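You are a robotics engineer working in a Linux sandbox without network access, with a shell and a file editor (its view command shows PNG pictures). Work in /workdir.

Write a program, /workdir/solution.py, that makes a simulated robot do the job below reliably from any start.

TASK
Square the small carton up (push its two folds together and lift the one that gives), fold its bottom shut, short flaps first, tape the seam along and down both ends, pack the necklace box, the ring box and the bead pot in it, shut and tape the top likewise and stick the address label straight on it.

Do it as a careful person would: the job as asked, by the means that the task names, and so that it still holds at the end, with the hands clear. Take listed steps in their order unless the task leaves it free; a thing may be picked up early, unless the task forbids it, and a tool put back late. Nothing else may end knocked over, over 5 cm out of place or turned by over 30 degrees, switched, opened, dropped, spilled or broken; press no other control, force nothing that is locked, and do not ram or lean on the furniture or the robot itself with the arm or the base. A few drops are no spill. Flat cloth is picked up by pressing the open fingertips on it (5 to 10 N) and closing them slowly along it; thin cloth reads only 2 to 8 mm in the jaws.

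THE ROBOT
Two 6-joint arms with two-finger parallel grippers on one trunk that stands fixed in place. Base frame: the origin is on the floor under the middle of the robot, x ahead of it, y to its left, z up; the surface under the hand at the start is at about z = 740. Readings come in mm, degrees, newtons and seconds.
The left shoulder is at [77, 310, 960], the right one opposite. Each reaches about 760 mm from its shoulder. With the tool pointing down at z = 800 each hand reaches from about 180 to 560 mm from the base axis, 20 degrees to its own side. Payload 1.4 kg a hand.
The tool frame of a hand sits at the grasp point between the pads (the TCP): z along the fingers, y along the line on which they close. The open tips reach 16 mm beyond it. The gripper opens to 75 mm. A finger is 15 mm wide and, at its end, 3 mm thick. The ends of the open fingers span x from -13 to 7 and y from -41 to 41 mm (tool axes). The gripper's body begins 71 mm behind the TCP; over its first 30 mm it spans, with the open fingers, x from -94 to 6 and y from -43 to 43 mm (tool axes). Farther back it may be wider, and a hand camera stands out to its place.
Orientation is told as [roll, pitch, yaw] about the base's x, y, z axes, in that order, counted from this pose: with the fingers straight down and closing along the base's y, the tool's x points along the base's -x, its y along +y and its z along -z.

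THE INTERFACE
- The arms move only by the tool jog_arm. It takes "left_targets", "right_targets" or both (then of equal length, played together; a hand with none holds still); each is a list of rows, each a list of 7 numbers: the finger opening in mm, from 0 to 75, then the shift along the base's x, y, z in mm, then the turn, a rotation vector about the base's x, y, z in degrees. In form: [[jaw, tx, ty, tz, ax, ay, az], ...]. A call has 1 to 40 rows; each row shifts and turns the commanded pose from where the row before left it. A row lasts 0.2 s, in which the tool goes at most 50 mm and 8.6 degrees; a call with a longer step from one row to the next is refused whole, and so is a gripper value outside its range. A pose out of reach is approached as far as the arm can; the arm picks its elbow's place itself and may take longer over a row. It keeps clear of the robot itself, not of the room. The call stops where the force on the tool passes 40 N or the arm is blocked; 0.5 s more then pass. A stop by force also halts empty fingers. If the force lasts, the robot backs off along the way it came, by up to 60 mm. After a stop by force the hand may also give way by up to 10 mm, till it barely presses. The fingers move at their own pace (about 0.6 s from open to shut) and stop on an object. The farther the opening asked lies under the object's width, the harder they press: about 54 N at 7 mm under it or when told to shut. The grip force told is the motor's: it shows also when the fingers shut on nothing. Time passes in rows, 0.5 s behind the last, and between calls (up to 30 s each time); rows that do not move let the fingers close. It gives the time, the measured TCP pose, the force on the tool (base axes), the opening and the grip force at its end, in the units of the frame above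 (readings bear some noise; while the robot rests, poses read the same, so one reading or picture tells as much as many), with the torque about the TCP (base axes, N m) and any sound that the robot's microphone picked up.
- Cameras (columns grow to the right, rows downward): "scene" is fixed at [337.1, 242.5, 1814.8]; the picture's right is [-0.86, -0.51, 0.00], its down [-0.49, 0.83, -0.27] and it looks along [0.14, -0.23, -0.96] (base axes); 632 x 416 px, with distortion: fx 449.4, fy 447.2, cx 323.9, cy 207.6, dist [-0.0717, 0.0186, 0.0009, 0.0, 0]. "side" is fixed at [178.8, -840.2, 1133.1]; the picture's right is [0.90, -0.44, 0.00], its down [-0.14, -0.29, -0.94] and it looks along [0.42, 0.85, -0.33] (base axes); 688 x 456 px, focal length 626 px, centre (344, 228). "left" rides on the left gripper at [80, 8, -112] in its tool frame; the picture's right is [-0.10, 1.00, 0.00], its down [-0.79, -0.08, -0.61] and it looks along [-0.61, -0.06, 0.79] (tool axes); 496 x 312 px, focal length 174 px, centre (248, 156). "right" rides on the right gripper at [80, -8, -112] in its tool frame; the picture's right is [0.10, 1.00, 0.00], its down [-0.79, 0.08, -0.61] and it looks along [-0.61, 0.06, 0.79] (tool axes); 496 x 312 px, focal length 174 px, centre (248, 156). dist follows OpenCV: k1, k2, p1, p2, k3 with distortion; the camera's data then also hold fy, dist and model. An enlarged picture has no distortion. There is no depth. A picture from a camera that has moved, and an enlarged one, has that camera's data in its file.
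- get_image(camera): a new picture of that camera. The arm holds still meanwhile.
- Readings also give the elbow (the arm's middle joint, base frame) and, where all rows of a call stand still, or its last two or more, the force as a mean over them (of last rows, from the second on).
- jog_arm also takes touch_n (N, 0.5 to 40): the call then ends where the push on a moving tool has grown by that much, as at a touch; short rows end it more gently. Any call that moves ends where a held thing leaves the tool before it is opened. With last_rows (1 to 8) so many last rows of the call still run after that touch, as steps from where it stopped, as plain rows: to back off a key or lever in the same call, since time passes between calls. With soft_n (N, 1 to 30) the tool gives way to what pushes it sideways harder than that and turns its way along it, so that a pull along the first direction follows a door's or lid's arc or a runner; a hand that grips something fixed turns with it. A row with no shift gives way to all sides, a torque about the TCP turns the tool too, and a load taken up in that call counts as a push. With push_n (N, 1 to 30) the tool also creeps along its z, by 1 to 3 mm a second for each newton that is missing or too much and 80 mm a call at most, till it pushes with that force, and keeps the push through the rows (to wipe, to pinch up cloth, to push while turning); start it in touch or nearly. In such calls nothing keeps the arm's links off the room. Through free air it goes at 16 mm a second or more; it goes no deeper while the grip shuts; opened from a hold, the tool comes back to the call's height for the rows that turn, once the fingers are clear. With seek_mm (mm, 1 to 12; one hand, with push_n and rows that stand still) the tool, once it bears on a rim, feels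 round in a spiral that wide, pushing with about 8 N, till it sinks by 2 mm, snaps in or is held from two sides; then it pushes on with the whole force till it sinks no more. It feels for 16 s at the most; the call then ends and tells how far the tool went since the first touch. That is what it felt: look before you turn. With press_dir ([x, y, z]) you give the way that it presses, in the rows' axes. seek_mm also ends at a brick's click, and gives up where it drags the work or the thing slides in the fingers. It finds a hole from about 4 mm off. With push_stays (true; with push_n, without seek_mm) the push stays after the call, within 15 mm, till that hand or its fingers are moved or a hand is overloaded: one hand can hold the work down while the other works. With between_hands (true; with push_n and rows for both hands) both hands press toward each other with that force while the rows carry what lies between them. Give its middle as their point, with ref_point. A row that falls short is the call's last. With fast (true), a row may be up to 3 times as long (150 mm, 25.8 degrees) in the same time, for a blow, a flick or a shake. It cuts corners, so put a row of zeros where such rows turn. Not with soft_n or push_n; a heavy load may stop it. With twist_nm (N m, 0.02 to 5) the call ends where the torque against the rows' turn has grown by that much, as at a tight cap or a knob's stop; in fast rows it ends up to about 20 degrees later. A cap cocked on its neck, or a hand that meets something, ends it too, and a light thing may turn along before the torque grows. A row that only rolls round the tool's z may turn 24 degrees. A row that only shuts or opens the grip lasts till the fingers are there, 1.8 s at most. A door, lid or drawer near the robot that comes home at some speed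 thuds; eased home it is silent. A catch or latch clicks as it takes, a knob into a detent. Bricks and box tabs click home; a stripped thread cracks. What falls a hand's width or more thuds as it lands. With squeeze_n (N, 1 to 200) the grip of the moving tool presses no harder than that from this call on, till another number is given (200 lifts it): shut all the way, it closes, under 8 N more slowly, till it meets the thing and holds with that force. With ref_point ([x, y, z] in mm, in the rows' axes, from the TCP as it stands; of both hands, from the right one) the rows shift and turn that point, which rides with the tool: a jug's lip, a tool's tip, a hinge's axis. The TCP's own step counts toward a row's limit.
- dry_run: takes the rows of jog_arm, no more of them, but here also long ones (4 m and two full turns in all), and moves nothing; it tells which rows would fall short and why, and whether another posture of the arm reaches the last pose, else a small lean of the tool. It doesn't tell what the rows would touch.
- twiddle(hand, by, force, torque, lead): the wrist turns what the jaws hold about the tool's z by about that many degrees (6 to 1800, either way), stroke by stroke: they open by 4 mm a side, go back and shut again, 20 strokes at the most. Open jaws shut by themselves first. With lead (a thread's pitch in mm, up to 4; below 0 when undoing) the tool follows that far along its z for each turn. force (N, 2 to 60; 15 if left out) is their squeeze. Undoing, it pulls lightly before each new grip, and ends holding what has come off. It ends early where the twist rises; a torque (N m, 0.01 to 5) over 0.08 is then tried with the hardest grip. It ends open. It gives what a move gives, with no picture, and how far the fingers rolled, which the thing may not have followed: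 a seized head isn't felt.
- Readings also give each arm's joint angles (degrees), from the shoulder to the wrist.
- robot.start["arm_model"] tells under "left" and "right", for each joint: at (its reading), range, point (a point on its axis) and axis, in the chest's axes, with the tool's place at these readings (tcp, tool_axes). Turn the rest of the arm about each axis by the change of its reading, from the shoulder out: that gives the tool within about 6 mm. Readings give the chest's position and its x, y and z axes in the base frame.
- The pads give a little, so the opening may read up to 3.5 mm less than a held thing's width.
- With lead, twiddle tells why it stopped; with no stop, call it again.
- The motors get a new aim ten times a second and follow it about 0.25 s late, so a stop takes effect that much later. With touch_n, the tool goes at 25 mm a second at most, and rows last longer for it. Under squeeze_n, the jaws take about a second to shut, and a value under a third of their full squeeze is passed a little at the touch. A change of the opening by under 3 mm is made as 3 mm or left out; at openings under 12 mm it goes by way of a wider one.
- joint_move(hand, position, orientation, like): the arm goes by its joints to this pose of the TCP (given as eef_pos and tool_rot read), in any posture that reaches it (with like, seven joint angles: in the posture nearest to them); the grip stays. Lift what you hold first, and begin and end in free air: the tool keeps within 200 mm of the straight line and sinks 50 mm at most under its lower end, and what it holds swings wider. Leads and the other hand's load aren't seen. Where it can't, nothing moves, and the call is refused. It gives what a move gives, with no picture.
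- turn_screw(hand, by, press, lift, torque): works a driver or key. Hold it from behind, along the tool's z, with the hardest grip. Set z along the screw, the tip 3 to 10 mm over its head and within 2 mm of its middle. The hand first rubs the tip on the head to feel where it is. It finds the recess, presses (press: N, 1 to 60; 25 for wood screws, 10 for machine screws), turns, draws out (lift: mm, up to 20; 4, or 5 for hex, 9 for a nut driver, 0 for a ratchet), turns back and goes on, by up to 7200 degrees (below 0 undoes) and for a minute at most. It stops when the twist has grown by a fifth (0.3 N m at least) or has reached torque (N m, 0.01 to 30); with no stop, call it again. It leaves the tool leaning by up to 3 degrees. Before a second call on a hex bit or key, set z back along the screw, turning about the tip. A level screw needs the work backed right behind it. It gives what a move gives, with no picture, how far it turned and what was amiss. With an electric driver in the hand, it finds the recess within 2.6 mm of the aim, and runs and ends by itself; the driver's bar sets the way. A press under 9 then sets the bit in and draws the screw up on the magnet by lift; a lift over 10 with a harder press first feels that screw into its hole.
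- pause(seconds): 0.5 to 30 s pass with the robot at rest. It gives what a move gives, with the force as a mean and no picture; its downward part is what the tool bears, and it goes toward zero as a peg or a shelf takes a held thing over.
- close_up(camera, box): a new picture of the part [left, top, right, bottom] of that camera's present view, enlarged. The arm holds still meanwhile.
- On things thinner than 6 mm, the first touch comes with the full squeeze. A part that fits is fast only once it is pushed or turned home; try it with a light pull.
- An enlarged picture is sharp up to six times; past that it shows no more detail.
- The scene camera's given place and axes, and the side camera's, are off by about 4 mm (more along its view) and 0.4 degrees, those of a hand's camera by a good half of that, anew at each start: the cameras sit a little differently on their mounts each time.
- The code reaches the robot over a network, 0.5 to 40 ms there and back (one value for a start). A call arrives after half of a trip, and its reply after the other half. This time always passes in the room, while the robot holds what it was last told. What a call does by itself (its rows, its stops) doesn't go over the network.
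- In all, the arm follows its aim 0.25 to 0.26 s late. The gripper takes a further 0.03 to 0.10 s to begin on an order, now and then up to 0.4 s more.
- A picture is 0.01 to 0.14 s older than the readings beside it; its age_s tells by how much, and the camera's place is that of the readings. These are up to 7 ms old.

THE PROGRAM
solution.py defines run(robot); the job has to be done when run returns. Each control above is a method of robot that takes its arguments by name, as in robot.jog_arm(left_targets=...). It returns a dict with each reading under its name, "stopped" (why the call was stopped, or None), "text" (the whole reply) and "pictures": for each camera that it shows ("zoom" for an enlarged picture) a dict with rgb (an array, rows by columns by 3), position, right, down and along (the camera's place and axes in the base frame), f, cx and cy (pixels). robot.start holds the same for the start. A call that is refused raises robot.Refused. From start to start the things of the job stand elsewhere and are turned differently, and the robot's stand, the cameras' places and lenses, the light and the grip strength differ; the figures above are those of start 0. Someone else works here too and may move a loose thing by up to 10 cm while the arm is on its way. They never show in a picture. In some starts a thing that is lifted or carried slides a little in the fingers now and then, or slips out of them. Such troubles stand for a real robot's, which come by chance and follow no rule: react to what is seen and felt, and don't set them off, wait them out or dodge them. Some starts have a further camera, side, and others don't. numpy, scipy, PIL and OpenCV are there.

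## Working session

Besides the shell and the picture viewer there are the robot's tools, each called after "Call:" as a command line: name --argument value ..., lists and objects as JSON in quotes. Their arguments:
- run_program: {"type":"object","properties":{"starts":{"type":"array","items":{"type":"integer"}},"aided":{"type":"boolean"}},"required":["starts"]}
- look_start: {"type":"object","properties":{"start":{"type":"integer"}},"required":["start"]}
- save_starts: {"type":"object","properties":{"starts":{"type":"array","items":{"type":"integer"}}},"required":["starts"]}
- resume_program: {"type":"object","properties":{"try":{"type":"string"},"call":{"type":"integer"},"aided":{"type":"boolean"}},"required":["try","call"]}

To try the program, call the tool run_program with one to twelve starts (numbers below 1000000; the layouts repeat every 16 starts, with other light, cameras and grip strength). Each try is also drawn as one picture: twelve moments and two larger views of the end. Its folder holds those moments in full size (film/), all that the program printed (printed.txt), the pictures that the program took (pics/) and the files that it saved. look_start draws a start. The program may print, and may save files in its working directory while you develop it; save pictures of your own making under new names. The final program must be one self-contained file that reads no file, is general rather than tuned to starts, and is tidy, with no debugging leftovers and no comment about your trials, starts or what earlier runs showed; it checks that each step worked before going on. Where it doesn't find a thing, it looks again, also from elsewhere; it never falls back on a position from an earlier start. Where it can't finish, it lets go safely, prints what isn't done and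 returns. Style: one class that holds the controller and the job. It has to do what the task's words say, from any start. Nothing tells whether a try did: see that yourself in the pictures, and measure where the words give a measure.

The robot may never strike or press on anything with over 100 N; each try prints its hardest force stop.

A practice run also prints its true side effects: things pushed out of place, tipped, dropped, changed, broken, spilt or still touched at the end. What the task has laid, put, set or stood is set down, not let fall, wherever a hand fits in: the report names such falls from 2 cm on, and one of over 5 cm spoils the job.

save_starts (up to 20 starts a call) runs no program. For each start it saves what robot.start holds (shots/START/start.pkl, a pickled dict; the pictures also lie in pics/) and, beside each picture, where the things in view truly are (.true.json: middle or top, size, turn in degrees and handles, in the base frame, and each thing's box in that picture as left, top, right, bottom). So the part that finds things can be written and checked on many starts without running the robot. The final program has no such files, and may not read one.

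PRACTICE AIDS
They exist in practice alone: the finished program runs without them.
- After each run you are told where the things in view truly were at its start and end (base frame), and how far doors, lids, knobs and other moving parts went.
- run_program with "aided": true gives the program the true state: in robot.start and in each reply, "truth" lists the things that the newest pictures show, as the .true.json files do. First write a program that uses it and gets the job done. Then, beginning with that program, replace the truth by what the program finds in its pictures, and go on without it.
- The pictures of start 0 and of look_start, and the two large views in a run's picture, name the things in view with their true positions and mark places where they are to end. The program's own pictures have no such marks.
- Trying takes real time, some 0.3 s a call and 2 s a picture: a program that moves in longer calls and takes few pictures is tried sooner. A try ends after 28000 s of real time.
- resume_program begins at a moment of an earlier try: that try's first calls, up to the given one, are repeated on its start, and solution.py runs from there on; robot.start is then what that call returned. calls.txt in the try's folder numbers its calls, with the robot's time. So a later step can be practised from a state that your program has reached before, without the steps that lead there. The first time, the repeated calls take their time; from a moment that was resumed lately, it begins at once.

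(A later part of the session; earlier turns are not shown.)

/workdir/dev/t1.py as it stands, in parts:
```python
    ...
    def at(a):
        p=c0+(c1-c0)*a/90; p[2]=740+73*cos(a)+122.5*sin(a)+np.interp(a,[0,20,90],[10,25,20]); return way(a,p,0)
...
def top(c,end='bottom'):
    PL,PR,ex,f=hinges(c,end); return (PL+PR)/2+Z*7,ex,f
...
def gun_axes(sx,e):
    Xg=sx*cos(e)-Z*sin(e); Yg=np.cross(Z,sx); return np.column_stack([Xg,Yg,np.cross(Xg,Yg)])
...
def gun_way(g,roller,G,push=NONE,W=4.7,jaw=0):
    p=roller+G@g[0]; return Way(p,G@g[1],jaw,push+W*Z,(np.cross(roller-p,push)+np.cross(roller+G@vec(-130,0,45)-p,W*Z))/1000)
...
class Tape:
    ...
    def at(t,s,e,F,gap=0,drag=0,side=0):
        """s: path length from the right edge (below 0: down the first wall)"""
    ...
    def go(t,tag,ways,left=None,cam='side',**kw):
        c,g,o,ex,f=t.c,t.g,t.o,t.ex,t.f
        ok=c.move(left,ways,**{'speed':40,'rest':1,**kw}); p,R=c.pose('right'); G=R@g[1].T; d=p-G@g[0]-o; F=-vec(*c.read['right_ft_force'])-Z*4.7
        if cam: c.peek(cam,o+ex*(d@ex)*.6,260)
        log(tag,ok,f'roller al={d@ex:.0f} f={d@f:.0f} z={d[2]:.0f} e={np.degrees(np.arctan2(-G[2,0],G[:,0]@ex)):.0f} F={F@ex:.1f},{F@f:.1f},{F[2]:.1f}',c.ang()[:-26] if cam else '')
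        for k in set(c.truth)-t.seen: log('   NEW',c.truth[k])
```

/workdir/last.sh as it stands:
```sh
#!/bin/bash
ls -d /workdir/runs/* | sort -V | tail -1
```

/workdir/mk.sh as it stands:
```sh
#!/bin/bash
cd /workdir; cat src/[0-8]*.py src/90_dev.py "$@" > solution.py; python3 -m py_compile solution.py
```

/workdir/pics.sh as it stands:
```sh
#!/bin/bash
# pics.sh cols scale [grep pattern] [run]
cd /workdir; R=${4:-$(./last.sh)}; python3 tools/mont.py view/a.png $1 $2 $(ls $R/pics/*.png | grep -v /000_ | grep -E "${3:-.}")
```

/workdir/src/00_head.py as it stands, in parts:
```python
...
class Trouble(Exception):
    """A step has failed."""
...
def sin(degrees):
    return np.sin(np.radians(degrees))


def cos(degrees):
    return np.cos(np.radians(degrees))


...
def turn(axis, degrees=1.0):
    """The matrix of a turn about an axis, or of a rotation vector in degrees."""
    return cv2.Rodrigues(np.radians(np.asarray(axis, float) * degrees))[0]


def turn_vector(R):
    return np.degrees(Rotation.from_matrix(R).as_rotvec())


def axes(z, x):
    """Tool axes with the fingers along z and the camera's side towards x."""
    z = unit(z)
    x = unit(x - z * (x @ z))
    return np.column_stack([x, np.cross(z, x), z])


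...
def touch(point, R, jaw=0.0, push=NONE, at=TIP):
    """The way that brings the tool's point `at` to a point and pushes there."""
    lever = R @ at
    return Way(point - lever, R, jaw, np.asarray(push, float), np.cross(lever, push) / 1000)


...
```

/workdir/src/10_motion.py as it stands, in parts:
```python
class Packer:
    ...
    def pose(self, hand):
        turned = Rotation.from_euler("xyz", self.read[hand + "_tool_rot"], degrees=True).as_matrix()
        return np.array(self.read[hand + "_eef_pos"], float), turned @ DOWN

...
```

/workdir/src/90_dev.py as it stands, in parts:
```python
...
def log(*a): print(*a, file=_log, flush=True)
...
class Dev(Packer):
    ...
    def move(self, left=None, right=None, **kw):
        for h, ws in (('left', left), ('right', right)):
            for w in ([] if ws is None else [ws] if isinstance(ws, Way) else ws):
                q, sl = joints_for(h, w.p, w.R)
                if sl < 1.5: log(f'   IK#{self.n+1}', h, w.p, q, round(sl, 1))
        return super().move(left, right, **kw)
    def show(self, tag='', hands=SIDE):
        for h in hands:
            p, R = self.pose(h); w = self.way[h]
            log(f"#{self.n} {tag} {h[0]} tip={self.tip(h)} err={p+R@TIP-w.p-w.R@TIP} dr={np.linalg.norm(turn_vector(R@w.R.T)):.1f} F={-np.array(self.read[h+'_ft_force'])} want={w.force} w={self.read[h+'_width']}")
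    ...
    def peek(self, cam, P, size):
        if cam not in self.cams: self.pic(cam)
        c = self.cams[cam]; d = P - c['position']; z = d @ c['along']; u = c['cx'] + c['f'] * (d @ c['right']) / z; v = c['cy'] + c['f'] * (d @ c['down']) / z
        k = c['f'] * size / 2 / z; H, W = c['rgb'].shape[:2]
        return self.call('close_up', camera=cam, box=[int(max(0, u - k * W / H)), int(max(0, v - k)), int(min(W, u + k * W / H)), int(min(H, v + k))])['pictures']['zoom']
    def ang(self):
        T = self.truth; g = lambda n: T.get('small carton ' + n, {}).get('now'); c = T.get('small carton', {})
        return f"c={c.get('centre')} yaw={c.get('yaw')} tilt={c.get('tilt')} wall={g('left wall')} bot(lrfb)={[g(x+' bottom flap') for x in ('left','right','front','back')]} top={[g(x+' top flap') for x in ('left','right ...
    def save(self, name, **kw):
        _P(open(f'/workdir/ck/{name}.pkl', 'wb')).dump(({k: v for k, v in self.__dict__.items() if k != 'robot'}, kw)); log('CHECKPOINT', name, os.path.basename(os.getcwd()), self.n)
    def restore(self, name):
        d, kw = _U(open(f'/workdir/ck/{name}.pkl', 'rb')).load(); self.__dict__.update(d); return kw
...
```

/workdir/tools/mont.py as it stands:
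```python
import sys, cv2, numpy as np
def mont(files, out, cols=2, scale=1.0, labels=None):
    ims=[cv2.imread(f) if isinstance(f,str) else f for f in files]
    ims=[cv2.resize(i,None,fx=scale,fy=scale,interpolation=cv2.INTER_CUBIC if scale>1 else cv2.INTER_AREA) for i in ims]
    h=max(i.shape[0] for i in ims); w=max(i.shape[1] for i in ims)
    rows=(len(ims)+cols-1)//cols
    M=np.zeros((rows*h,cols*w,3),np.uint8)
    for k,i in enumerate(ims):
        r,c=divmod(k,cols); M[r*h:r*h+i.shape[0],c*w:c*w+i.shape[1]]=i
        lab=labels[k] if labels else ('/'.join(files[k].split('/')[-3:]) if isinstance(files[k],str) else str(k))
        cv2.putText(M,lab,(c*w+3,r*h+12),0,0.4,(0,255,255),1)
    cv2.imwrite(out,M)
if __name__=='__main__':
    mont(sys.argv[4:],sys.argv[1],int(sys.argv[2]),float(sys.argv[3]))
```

Call:
resume_program --try "041_start2" --call 114 --aided true

```text
start 2: the program ran to its end; ended at 188 s after 13 calls; force stops 0; side effects: order carton back bottom is still touched; order carton front bottom is still touched; order gun is still touched; picture: runs/043_start2/film.png
truly, at the start (base frame, mm): small carton middle [438.0, -122.0, 742.0], turned -90.0 degrees; necklace box middle [497.0, 101.0, 753.0], turned 110.0 degrees; small carton inside top [394.0, -122.0, 813.0], turned -90.0 degrees; ring box middle [560.0, 265.0, 758.0], turned 19.0 degrees; bead pot middle [370.0, 194.0, 767.0], turned -110.0 degrees; address label middle [660.0, 131.0, 815.0], turned -120.0 degrees; small carton left bottom flap middle [356.0, -91.0, 748.0], turned to 0.0 degrees (shut 90.0, open 0.0); small carton front bottom flap middle [352.0, -122.0, 742.0], turned to 0.0 degrees (shut 90.0, open 0.0); small carton left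 wall middle [439.0, -92.0, 748.0], turned to 2.0 degrees (shut 90.0, open 0.0); small carton back bottom flap middle [351.0, -261.0, 751.0], turned to 0.0 degrees (shut 90.0, open 0.0); small carton right bottom flap middle [355.0, -292.0, 744.0], turned to -0.0 degrees (shut 90.0, open 0.0); small carton back wall middle [437.0, -262.0, 751.0], turned to 178.0 degrees (shut 90.0, open 0.0); small carton left top flap middle [521.0, -93.0, 748.0], turned to 0.0 degrees (shut 90.0, open 0.0); small carton right wall middle [437.0, -293.0, 744.0], turned to 2.0 degrees (shut 90.0, open 0.0); small carton front top flap middle [525.0, -123.0, 742.0], turned to 0.0 degrees (shut 90.0, open 0.0); small carton back top flap middle [524.0, -263.0, 751.0], turned to 0.0 degrees (shut 90.0, open 0.0)
truly, at the end (base frame, mm): small carton middle [339.0, -218.0, 864.0], turned -49.0 degrees; necklace box middle [497.0, 101.0, 753.0], turned 110.0 degrees; small carton inside top [387.0, -168.0, 912.0], turned -49.0 degrees; ring box middle [560.0, 265.0, 758.0], turned 19.0 degrees; bead pot middle [370.0, 194.0, 767.0], turned -110.0 degrees; address label middle [660.0, 131.0, 815.0], turned -120.0 degrees; small carton left bottom flap middle [344.0, -119.0, 907.0], turned to 90.0 degrees (shut 90.0, open 0.0); red tape gun middle [482.0, -273.0, 1068.0], turned -68.0 degrees; small carton front bottom flap middle [360.0, -192.0, 916.0], turned to 90.2 degrees (shut 90.0, open 0.0); small carton back bottom flap middle [415.0, -145.0, 920.0], turned to 90.3 degrees (shut 90.0, open 0.0); small carton left wall middle [326.0, -95.0, 857.0], turned to 89.0 degrees (shut 90.0, open 0.0); small carton back wall middle [447.0, -124.0, 871.0], turned to 91.0 degrees (shut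 90.0, open 0.0); small carton right bottom flap middle [432.0, -218.0, 921.0], turned to 90.0 degrees (shut 90.0, open 0.0); small carton left top flap middle [336.0, -100.0, 775.0], turned to 2.6 degrees (shut 90.0, open 0.0); small carton right wall middle [460.0, -247.0, 879.0], turned to 89.0 degrees (shut 90.0, open 0.0); small carton front top flap middle [348.0, -222.0, 778.0], turned to -0.7 degrees (shut 90.0, open 0.0)
truly, parts that move: small carton left bottom flap turns from 90 (shut) to 0 (open) degrees: 0 at the start, 0 to 90 on the way, 90 at the end; small carton front bottom flap turns from 90 (shut) to 0 (open) degrees: 0 at the start, 0 to 90.3 on the way, 90.2 at the end; small carton left wall turns from 90 (shut) to 0 (open) degrees: 2 at the start, 2 to 89.3 on the way, 89 at the end; small carton back bottom flap turns from 90 (shut) to 0 (open) degrees: 0 at the start, 0 to 90.3 on the way, 90.3 at the end; small carton right bottom flap turns from 90 (shut) to 0 (open) degrees: -0 at the start, -0 to 90 on the way, 90 at the end; small carton back wall turns from 90 (shut) to 0 (open) degrees: 178 at the start, 90.7 to 178 on the way, 91 at the end; small carton left top flap turns from 90 (shut) to 0 (open) degrees: 0 at the start, 0 to 2.6 on the way, 2.6 at the end; small carton right wall turns from 90 (shut) to 0 (open) degrees: 2 at the start, 2 to 89.3 on the way, 89 at the end
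```

```bash
cd /workdir && cat $(./last.sh)/log.txt; ./pics.sh 4 0.6 'zoom'
```

```text
   IK#115 right [ 503.7 -530.6 1032.8] [-37.   56.7  13.8 106.1  75.5 102.3] -18.1
   IK#116 right [ 505.4 -499.4 1036.5] [-35.3  53.   18.9  99.3  71.5  90.6] -11.3
   IK#116 right [ 518.1 -479.2 1051.9] [-33.5  49.4  24.1  92.6  67.6  78.9] -4.6
high True roller al=177 f=1 z=56 e=88 F=-1.1,-1.2,-1.4 
near True roller al=155 f=0 z=-55 e=88 F=-1.8,-0.3,-1.9 
CHECKPOINT near2 043_start2 117
touch True roller al=119 f=1 z=-54 e=87 F=-4.6,-0.9,-1.1 
3N True roller al=119 f=-0 z=-44 e=87 F=-3.3,0.7,0.1 
   !#120 heard: rip
5N True roller al=111 f=-2 z=-30 e=89 F=-3.7,0.2,-0.3 
   !#121 heard: rip
7N True roller al=101 f=4 z=-2 e=90 F=-6.2,0.8,-0.2 c=[348.0, -221.0, 864.0] yaw=-46.0 tilt=87 wall=89.1 bot(lrfb)=[90.0, 90.0, 89.9, 90.3] 
edge True roller al=102 f=-11 z=-6 e=90 F=-4.4,-0.4,-0.9 c=[347.0, -221.0, 864.0] yaw=-46.0 tilt=87 wall=89.1 bot(lrfb)=[90.0, 90.0, 89.9, 90.3] 
top True roller al=93 f=-9 z=4 e=80 F=-11.1,-0.9,-3.2 c=[339.0, -218.0, 864.0] yaw=-49.0 tilt=87 wall=89.0 bot(lrfb)=[90.0, 90.0, 90.2, 90.3] 
CHECKPOINT tape2 043_start2 126
```

View /workdir/view/a.png

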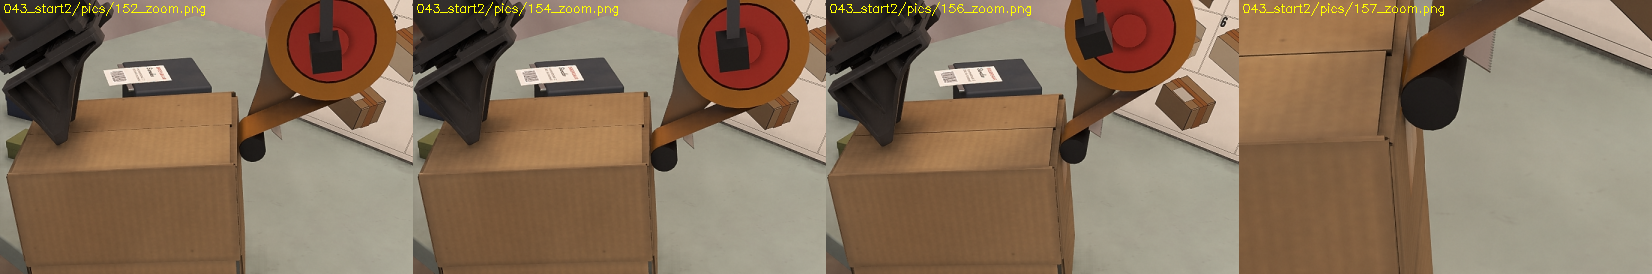

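```bash
cd /workdir && cat > dev/e18.py <<'E'
def run(robot):
    c=Dev(robot); g=c.restore('near2')['g']; o,ex,f=top(c); t=Tape(c,g,o,ex); at,go=t.at,t.go
    R=axes(-Z*cos(42)+ex*sin(42),-ex); w=lambda al,h,jaw,F=0:touch(o+ex*al+Z*h,R,jaw,-Z*F)
    c.move([w(-55,10,60,4),w(-55,60,75),w(30,60,75)],speed=80); c.move([w(30,40,75),w(30,20,75,6),w(30,12,50,8),w(30,0,40,18)],speed=40,rest=2); c.show('held',['left']); c.save('held3',g=g)
    go('touch',[at(-55,88,0,6),at(-55,88,5)],speed=25,cam=None)
    go('5N',[at(-15,88,5,0,2)])
    for s in range(-10,30,4):
        c.move(right=gun_way(g,o+ex*115.5+Z*s,gun_axes(ex,88),-ex*5+Z*2),speed=30); p,Rr=c.pose('right'); G=Rr@g[1].T; d=p-G@g[0]-o; log(s,f'al={d@ex:.0f} f={d@f:.0f} z={d[2]:.0f}')
        if d@ex<108: break
    go('top',[at(30,88,7,0,3),at(42,88,8,0,3)]); c.save('tape2',g=g)
    RL=axes(turn(Z,-30)@(-Z*cos(50)+ex*sin(50)),-Z); u=lambda h,F=0:touch(o+ex*0+f*56+Z*h,RL,0,-Z*F)
    c.move([w(30,0,40),w(30,25,40),u(25)],speed=100); c.peek('scene',o,260); log('let go',c.ang()); c.move([u(5),u(0,18)],speed=30,rest=1); c.show('side',['left']); c.save('side3',g=g)
    go('mid',[at(120,65,7,0,3)],cam='scene')
    go('end',[at(215,38,7,0,3)],cam='side'); c.save('end3',g=g)
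    go('over',[at(226,38,6,0,3),at(236,38,5,0,3),at(245,38,5,0,3),at(265,38,5,0,3)])
    go('down',[at(295,38,5,0,3)])
    for e in (45,52,60,68):
        go(f'cut{e}',[at(295,e,5,0,3)],cam=None)
    go('off',[at(295,60,0,30)]); c.peek('scene',o,260)
E
./mk.sh dev/t1.py dev/e18.py
```

```text
(no output)
```

Call:
resume_program --try "043_start2" --call 117 --aided true

```text
start 2: the program ran to its end; ended at 228 s after 26 calls; force stops 0; side effects: order carton is still touched; order carton front bottom is still touched; order gun is still touched; order carton back is still touched; order carton back top is still touched; picture: runs/044_start2/film.png
truly, at the start (base frame, mm): small carton middle [438.0, -122.0, 742.0], turned -90.0 degrees; necklace box middle [497.0, 101.0, 753.0], turned 110.0 degrees; small carton inside top [394.0, -122.0, 813.0], turned -90.0 degrees; ring box middle [560.0, 265.0, 758.0], turned 19.0 degrees; bead pot middle [370.0, 194.0, 767.0], turned -110.0 degrees; address label middle [660.0, 131.0, 815.0], turned -120.0 degrees; small carton left bottom flap middle [356.0, -91.0, 748.0], turned to 0.0 degrees (shut 90.0, open 0.0); small carton front bottom flap middle [352.0, -122.0, 742.0], turned to 0.0 degrees (shut 90.0, open 0.0); small carton left wall middle [439.0, -92.0, 748.0], turned to 2.0 degrees (shut 90.0, open 0.0); small carton back bottom flap middle [351.0, -261.0, 751.0], turned to 0.0 degrees (shut 90.0, open 0.0); small carton right bottom flap middle [355.0, -292.0, 744.0], turned to -0.0 degrees (shut 90.0, open 0.0); small carton back wall middle [437.0, -262.0, 751.0], turned to 178.0 degrees (shut 90.0, open 0.0); small carton left top flap middle [521.0, -93.0, 748.0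], turned to 0.0 degrees (shut 90.0, open 0.0); small carton right wall middle [437.0, -293.0, 744.0], turned to 2.0 degrees (shut 90.0, open 0.0); small carton front top flap middle [525.0, -123.0, 742.0], turned to 0.0 degrees (shut 90.0, open 0.0); small carton back top flap middle [524.0, -263.0, 751.0], turned to 0.0 degrees (shut 90.0, open 0.0)
truly, at the end (base frame, mm): small carton middle [236.0, -120.0, 820.0], turned -59.0 degrees; necklace box middle [497.0, 101.0, 753.0], turned 110.0 degrees; ring box middle [560.0, 265.0, 758.0], turned 19.0 degrees; bead pot middle [370.0, 194.0, 767.0], turned -110.0 degrees; address label middle [660.0, 131.0, 815.0], turned -120.0 degrees; small carton back top flap middle [375.0, -33.0, 810.0], turned to 5.4 degrees (shut 90.0, open 0.0); red tape gun middle [304.0, -140.0, 1009.0], turned -69.0 degrees; small carton back wall middle [326.0, -27.0, 880.0], turned to 87.4 degrees (shut 90.0, open 0.0); small carton right bottom flap middle [283.0, -124.0, 914.0], turned to 89.3 degrees (shut 90.0, open 0.0); small carton back bottom flap middle [264.0, -38.0, 930.0], turned to 45.1 degrees (shut 90.0, open 0.0); small carton left top flap middle [282.0, 1.0, 743.0], turned to 1.4 degrees (shut 90.0, open 0.0); small carton right top flap middle [378.0, -158.0, 825.0], turned to -1.0 degrees (shut 90.0, open 0.0); small carton front top flap middle [287.0, -125.0, 751.0], turned to 0.9 degrees (shut 90.0, open 0.0); small carton right wall middle [329.0, -153.0, 891.0], turned to 92.6 degrees (shut 90.0, open 0.0); small carton front bottom flap middle [211.0, -99.0, 890.0], turned to 52.0 degrees (shut 90.0, open 0.0); small carton left wall middle [233.0, 6.0, 809.0], turned to 92.6 degrees (shut 90.0, open 0.0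)
truly, parts that move: small carton left bottom flap turns from 90 (shut) to 0 (open) degrees: 0 at the start, 0 to 90 on the way, 89.6 at the end; small carton front bottom flap turns from 90 (shut) to 0 (open) degrees: 0 at the start, 0 to 90.3 on the way, 52 at the end; small carton left wall turns from 90 (shut) to 0 (open) degrees: 2 at the start, 2 to 92.6 on the way, 92.6 at the end; small carton back bottom flap turns from 90 (shut) to 0 (open) degrees: 0 at the start, 0 to 89.5 on the way, 45.1 at the end; small carton right bottom flap turns from 90 (shut) to 0 (open) degrees: -0 at the start, -0 to 90 on the way, 89.3 at the end; small carton back wall turns from 90 (shut) to 0 (open) degrees: 178 at the start, 87.4 to 178 on the way, 87.4 at the end; small carton left top flap turns from 90 (shut) to 0 (open) degrees: 0 at the start, 0 to 2.3 on the way, 1.4 at the end; small carton right wall turns from 90 (shut) to 0 (open) degrees: 2 at the start, 2 to 92.6 on the way, 92.6 at the end
```

```bash
cd /workdir && cat $(./last.sh)/log.txt; ./pics.sh 4 0.6 'zoom'
```

```text
   IK#118 left [ 422.9 -192.4  987.4] [54.7 63.1 13.8 61.5 95.7  6.3] -2.4
   !#119 stopped in row 31 (left hand): the arm was blocked (hand on something outside); the commanded pose is now the measured one
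#119 held l tip=[ 433.9 -211.3  935.3] err=[ 0.  0. -0.] dr=0.0 F=[-0.3 -0.  -3. ] want=[0. 0. 0.] w=40.4
CHECKPOINT held3 044_start2 119
touch True roller al=24 f=-30 z=-82 e=105 F=-1.5,1.2,-1.2 
5N True roller al=26 f=-22 z=-35 e=104 F=-0.6,-0.1,-0.2 c=[293.0, -145.0, 861.0] yaw=-56.0 tilt=90 wall=88.8 bot(lrfb)=[88.2, 88.5, 54.4, 60.7]
-10 al=26 f=-22 z=-30
top True roller al=3 f=-50 z=-47 e=105 F=-1.8,-1.0,-1.8 c=[231.0, -132.0, 808.0] yaw=-64.0 tilt=61 wall=88.8 bot(lrfb)=[86.9, 86.9, 52.3, 52.3]
CHECKPOINT tape2 044_start2 125
let go c=[231.0, -132.0, 808.0] yaw=-64.0 tilt=61 wall=88.8 bot(lrfb)=[86.9, 86.9, 52.3, 52.3] top=[0.2, -0.1, 0.8, 1.2]
#128 side l tip=[389.8 -54.  779.5] err=[ -60.1   85.8 -136. ] dr=29.4 F=[-1.8  1.2 -0. ] want=[  0.   0. -18.] w=0.0
CHECKPOINT side3 044_start2 128
mid True roller al=-33 f=-64 z=-66 e=75 F=-4.3,-0.2,-2.4 c=[230.0, -131.0, 809.0] yaw=-64.0 tilt=62 wall=90.1 bot(lrfb)=[86.9, 87.0, 52.3, 51.4]
end True roller al=-51 f=-66 z=-13 e=38 F=-13.6,2.0,-9.4 c=[235.0, -126.0, 820.0] yaw=-60.0 tilt=64 wall=92.6 bot(lrfb)=[86.9, 88.7, 52.0, 61.6] 
CHECKPOINT end3 044_start2 132
over True roller al=-50 f=-77 z=-12 e=29 F=-3.8,2.7,-9.7 c=[236.0, -124.0, 814.0] yaw=-60.0 tilt=63 wall=92.6 bot(lrfb)=[89.5, 88.9, 52.0, 83.8] 
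down True roller al=-40 f=-90 z=-22 e=26 F=-5.0,3.6,-14.8 c=[235.0, -125.0, 814.0] yaw=-60.0 tilt=63 wall=92.6 bot(lrfb)=[89.6, 89.3, 52.0, 86.8]
cut45 True roller al=-35 f=-86 z=-32 e=33 F=-2.5,5.5,-13.1 
cut52 True roller al=-32 f=-80 z=-47 e=42 F=-5.4,4.6,-8.7 
cut60 True roller al=-38 f=-71 z=-64 e=52 F=-5.5,3.2,-6.3 
cut68 True roller al=-45 f=-58 z=-76 e=62 F=-4.6,2.6,-3.2 
off True roller al=-59 f=-62 z=-49 e=53 F=-17.8,4.0,-7.6 c=[236.0, -120.0, 820.0] yaw=-59.0 tilt=64 wall=92.6 bot(lrfb)=[89.6, 89.3, 52.0, 45.1]
```

View /workdir/view/a.png

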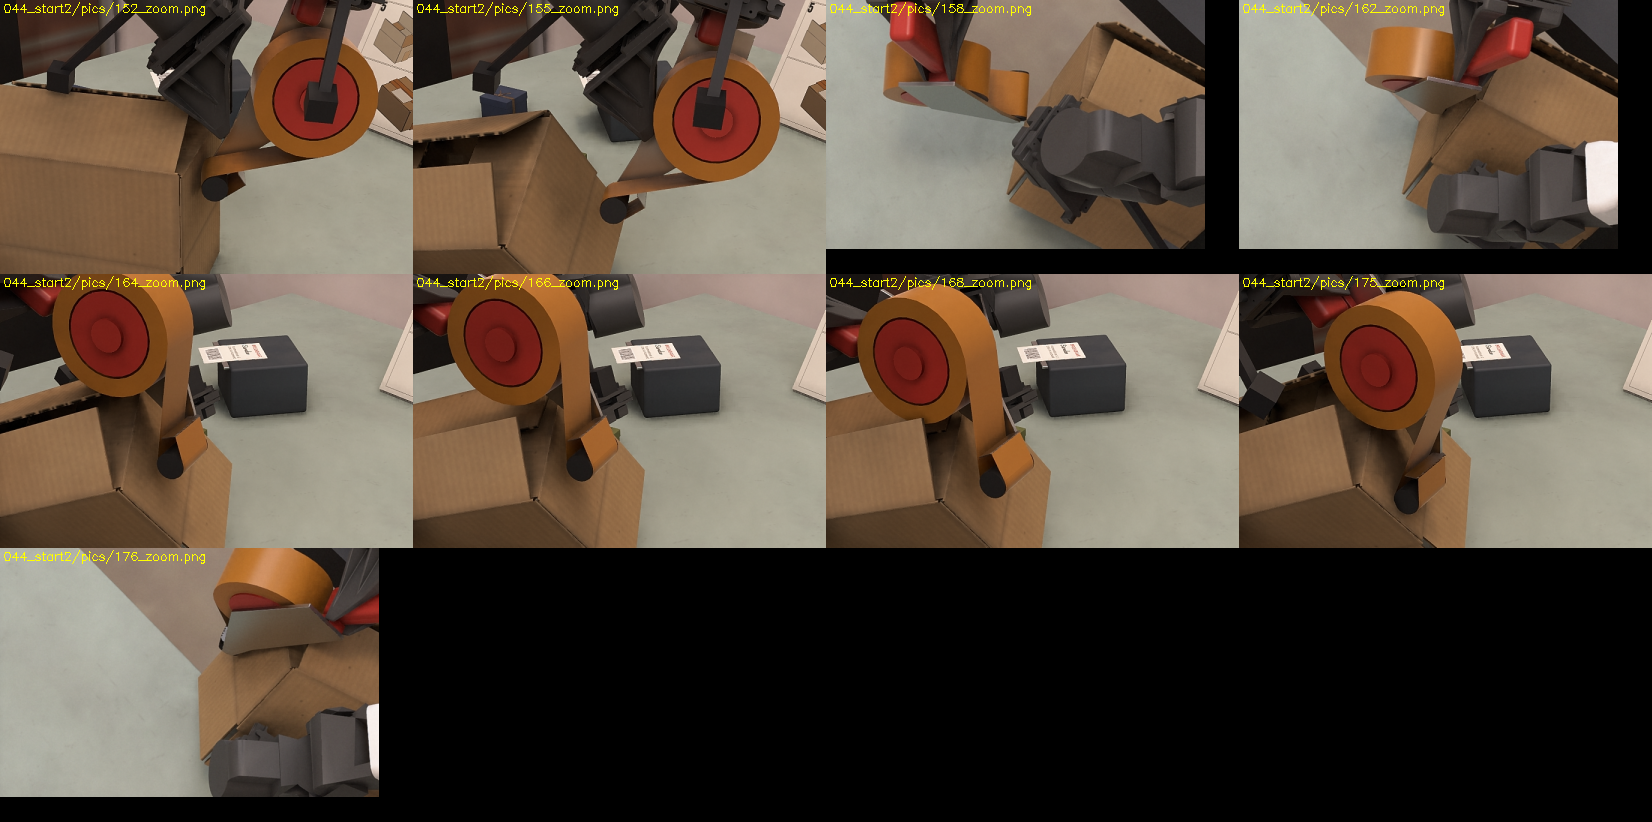

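```bash
cd /workdir && python3 - <<'E'
s=open('src/90_dev.py').read()
s=s.replace("        return super().move(left, right, **kw)","        ok = super().move(left, right, **kw)\n        if not ok and self.strict and 'touch_n' not in kw: raise Trouble('stopped')\n        return ok\n    strict = True")
open('src/90_dev.py','w').write(s)
E
cat > dev/e18.py <<'E'
def run(robot):
    c=Dev(robot); g=c.restore('near2')['g']; o,ex,f=top(c); t=Tape(c,g,o,ex); at,go=t.at,t.go
    R=axes(-Z*cos(38)+ex*sin(38),-ex); w=lambda al,h,jaw,F=0,H=0:touch(o+ex*al+Z*h,R,jaw,-Z*F+ex*H); A=10
    lag=lambda h:f"lag={np.linalg.norm(c.asked[h][0]-c.pose(h)[0]):.0f} {np.linalg.norm(turn_vector(c.asked[h][1]@c.pose(h)[1].T)):.0f}"
    c.move([w(-55,10,60,4),w(-55,60,75),w(A,60,75)],speed=80); c.move([w(A,40,75),w(A,20,75,6),w(A,12,50,8),w(A,0,40,13)],speed=50,rest=2); c.show('held',['left']); log(lag('left')); c.save('held3',g=g)
    go('touch',[at(-55,88,0,6),at(-55,88,0)],speed=25,cam=None)
    go('press',[at(-55,88,5)],w(A,0,40,13,3),speed=60,cam=None); log(lag('left'),lag('right'))
    go('5N',[at(-15,88,5,0,2)]); c.save('wall3',g=g)
    for s,F in ((-8,4),(-2,3),(4,2.5),(8,2.5),(12,2.5),(16,2.5),(20,2.5)):
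        c.move(w(A,0,40,13,F*.6),gun_way(g,o+ex*115.5+Z*s,gun_axes(ex,88),-ex*F+Z*2),speed=40,rest=1); p,Rr=c.pose('right'); G=Rr@g[1].T; d=p-G@g[0]-o; log(s,f'al={d@ex:.0f} f={d@f:.0f} z={d[2]:.0f}')
        if d@ex<105: break
    go('top',[at(24,88,7,0,2),at(48,88,8,0,2)],w(A,0,40,13,1)); c.save('tape2',g=g); c.peek('side',o+ex*103-Z*20,120)
    RL=axes(turn(Z,-30)@(-Z*cos(48)+ex*sin(48)),-Z); u=lambda h,F=0,H=0:touch(o+ex*0+f*56+Z*h,RL,0,-Z*F+ex*H)
    c.move([w(A,0,40),w(A,25,40),u(25)],speed=100); c.peek('scene',o,260); log('let go',c.ang()); c.move([u(5),u(0,11)],speed=40,rest=1); c.show('side',['left']); log(lag('left')); c.save('side3',g=g)
    go('mid',[at(120,65,7,0,2)],cam='scene')
    go('end',[at(215,38,7,0,2)],cam='side'); c.save('end3',g=g)
E
./mk.sh dev/t1.py dev/e18.py
```

```text
(no output)
```

Call:
resume_program --try "043_start2" --call 117 --aided true

```text
start 2: the program ran to its end; ended at 211 s after 18 calls; force stops 0; side effects: order carton back bottom is still touched; order gun is still touched; picture: runs/045_start2/film.png
truly, at the start (base frame, mm): small carton middle [438.0, -122.0, 742.0], turned -90.0 degrees; necklace box middle [497.0, 101.0, 753.0], turned 110.0 degrees; small carton inside top [394.0, -122.0, 813.0], turned -90.0 degrees; ring box middle [560.0, 265.0, 758.0], turned 19.0 degrees; bead pot middle [370.0, 194.0, 767.0], turned -110.0 degrees; address label middle [660.0, 131.0, 815.0], turned -120.0 degrees; small carton left bottom flap middle [356.0, -91.0, 748.0], turned to 0.0 degrees (shut 90.0, open 0.0); small carton front bottom flap middle [352.0, -122.0, 742.0], turned to 0.0 degrees (shut 90.0, open 0.0); small carton left wall middle [439.0, -92.0, 748.0], turned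 to 2.0 degrees (shut 90.0, open 0.0); small carton back bottom flap middle [351.0, -261.0, 751.0], turned to 0.0 degrees (shut 90.0, open 0.0); small carton right bottom flap middle [355.0, -292.0, 744.0], turned to -0.0 degrees (shut 90.0, open 0.0); small carton back wall middle [437.0, -262.0, 751.0], turned to 178.0 degrees (shut 90.0, open 0.0); small carton left top flap middle [521.0, -93.0, 748.0], turned to 0.0 degrees (shut 90.0, open 0.0); small carton right wall middle [437.0, -293.0, 744.0], turned to 2.0 degrees (shut 90.0, open 0.0); small carton front top flap middle [525.0, -123.0, 742.0], turned to 0.0 degrees (shut 90.0, open 0.0); small carton back top flap middle [524.0, -263.0, 751.0], turned to 0.0 degrees (shut 90.0, open 0.0)
truly, at the end (base frame, mm): small carton middle [361.0, -224.0, 861.0], turned -46.0 degrees; necklace box middle [497.0, 101.0, 753.0], turned 110.0 degrees; small carton inside top [412.0, -174.0, 906.0], turned -46.0 degrees; ring box middle [560.0, 265.0, 758.0], turned 19.0 degrees; bead pot middle [370.0, 194.0, 767.0], turned -110.0 degrees; address label middle [660.0, 131.0, 815.0], turned -120.0 degrees; small carton back bottom flap middle [440.0, -151.0, 912.0], turned to 89.5 degrees (shut 90.0, open 0.0); small carton back wall middle [466.0, -126.0, 861.0], turned to 91.3 degrees (shut 90.0, open 0.0); red tape gun middle [285.0, -58.0, 1052.0], turned -49.0 degrees; small carton left bottom flap middle [367.0, -128.0, 908.0], turned to 90.0 degrees (shut 90.0, open 0.0); small carton right bottom flap middle [460.0, -222.0, 908.0], turned to 90.0 degrees (shut 90.0, open 0.0); small carton front bottom flap middle [386.0, -199.0, 912.0], turned to 90.3 degrees (shut 90.0, open 0.0); small carton left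 wall middle [342.0, -102.0, 861.0], turned to 88.7 degrees (shut 90.0, open 0.0); small carton right wall middle [484.0, -248.0, 861.0], turned to 88.7 degrees (shut 90.0, open 0.0); small carton back top flap middle [463.0, -129.0, 775.0], turned to 6.1 degrees (shut 90.0, open 0.0); small carton left top flap middle [342.0, -102.0, 779.0], turned to 0.2 degrees (shut 90.0, open 0.0)
truly, parts that move: small carton left bottom flap turns from 90 (shut) to 0 (open) degrees: 0 at the start, 0 to 90 on the way, 90 at the end; small carton front bottom flap turns from 90 (shut) to 0 (open) degrees: 0 at the start, 0 to 90.3 on the way, 90.3 at the end; small carton left wall turns from 90 (shut) to 0 (open) degrees: 2 at the start, 2 to 89.3 on the way, 88.7 at the end; small carton back bottom flap turns from 90 (shut) to 0 (open) degrees: 0 at the start, 0 to 89.5 on the way, 89.5 at the end; small carton right bottom flap turns from 90 (shut) to 0 (open) degrees: -0 at the start, -0 to 90 on the way, 90 at the end; small carton back wall turns from 90 (shut) to 0 (open) degrees: 178 at the start, 90.7 to 178 on the way, 91.3 at the end; small carton left top flap turns from 90 (shut) to 0 (open) degrees: 0 at the start, 0 to 0.2 on the way, 0.2 at the end; small carton right wall turns from 90 (shut) to 0 (open) degrees: 2 at the start, 2 to 89.3 on the way, 88.7 at the end
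```

```bash
cd /workdir && cat $(./last.sh)/log.txt; ./pics.sh 3 0.6 'zoom'
```

```text
   IK#118 left [ 409.6 -178.6  988.1] [54.8 62.  13.8 66.6 95.3  6.8] -2.6
#119 held l tip=[ 413.1 -180.9  915.5] err=[-3.3  4.9  0. ] dr=0.9 F=[  0.5  -1.3 -15.1] want=[  0.   0. -13.] w=39.2
lag=99 17
CHECKPOINT held3 045_start2 119
touch True roller al=123 f=1 z=-53 e=87 F=-2.8,-0.2,-2.0 
   !#121 heard: rip
press True roller al=118 f=2 z=-54 e=88 F=-5.4,1.0,-0.6 
lag=85 13 lag=39 11
   !#122 heard: rip
5N True roller al=118 f=4 z=-9 e=87 F=-5.2,0.2,1.0 c=[357.0, -227.0, 861.0] yaw=-46.0 tilt=90 wall=88.7 bot(lrfb)=[90.0, 90.0, 90.3, 89.0]
CHECKPOINT wall3 045_start2 123
-8 al=111 f=7 z=5
   !#125 heard: rip
-2 al=87 f=5 z=10
   !#126 heard: rip, rip
top True roller al=47 f=-5 z=9 e=93 F=-1.8,-1.5,-8.9 c=[356.0, -228.0, 861.0] yaw=-46.0 tilt=90 wall=88.7 bot(lrfb)=[90.0, 90.0, 90.3, 89.4]
CHECKPOINT tape2 045_start2 127
let go c=[356.0, -228.0, 861.0] yaw=-46.0 tilt=90 wall=88.7 bot(lrfb)=[90.0, 90.0, 90.3, 89.5] top=[0.2, -0.0, 1.8, 1.3]
#131 side l tip=[ 451.1 -139.   916.4] err=[1.2 0.7 0.9] dr=0.7 F=[  1.2  -0.6 -10.2] want=[  0.   0. -11.] w=0.0
lag=93 17
CHECKPOINT side3 045_start2 131
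   !#132 heard: rip, rip
mid True roller al=12 f=-7 z=11 e=66 F=-5.1,0.2,-7.6 c=[356.0, -228.0, 861.0] yaw=-46.0 tilt=90 wall=88.7 bot(lrfb)=[90.0, 90.0, 90.3, 89.5]
   !#134 heard: snap
end True roller al=-96 f=0 z=9 e=39 F=-1.6,1.1,-6.3 c=[361.0, -224.0, 861.0] yaw=-46.0 tilt=90 wall=88.7 bot(lrfb)=[90.0, 90.0, 90.3, 89.5]
CHECKPOINT end3 045_start2 135
```

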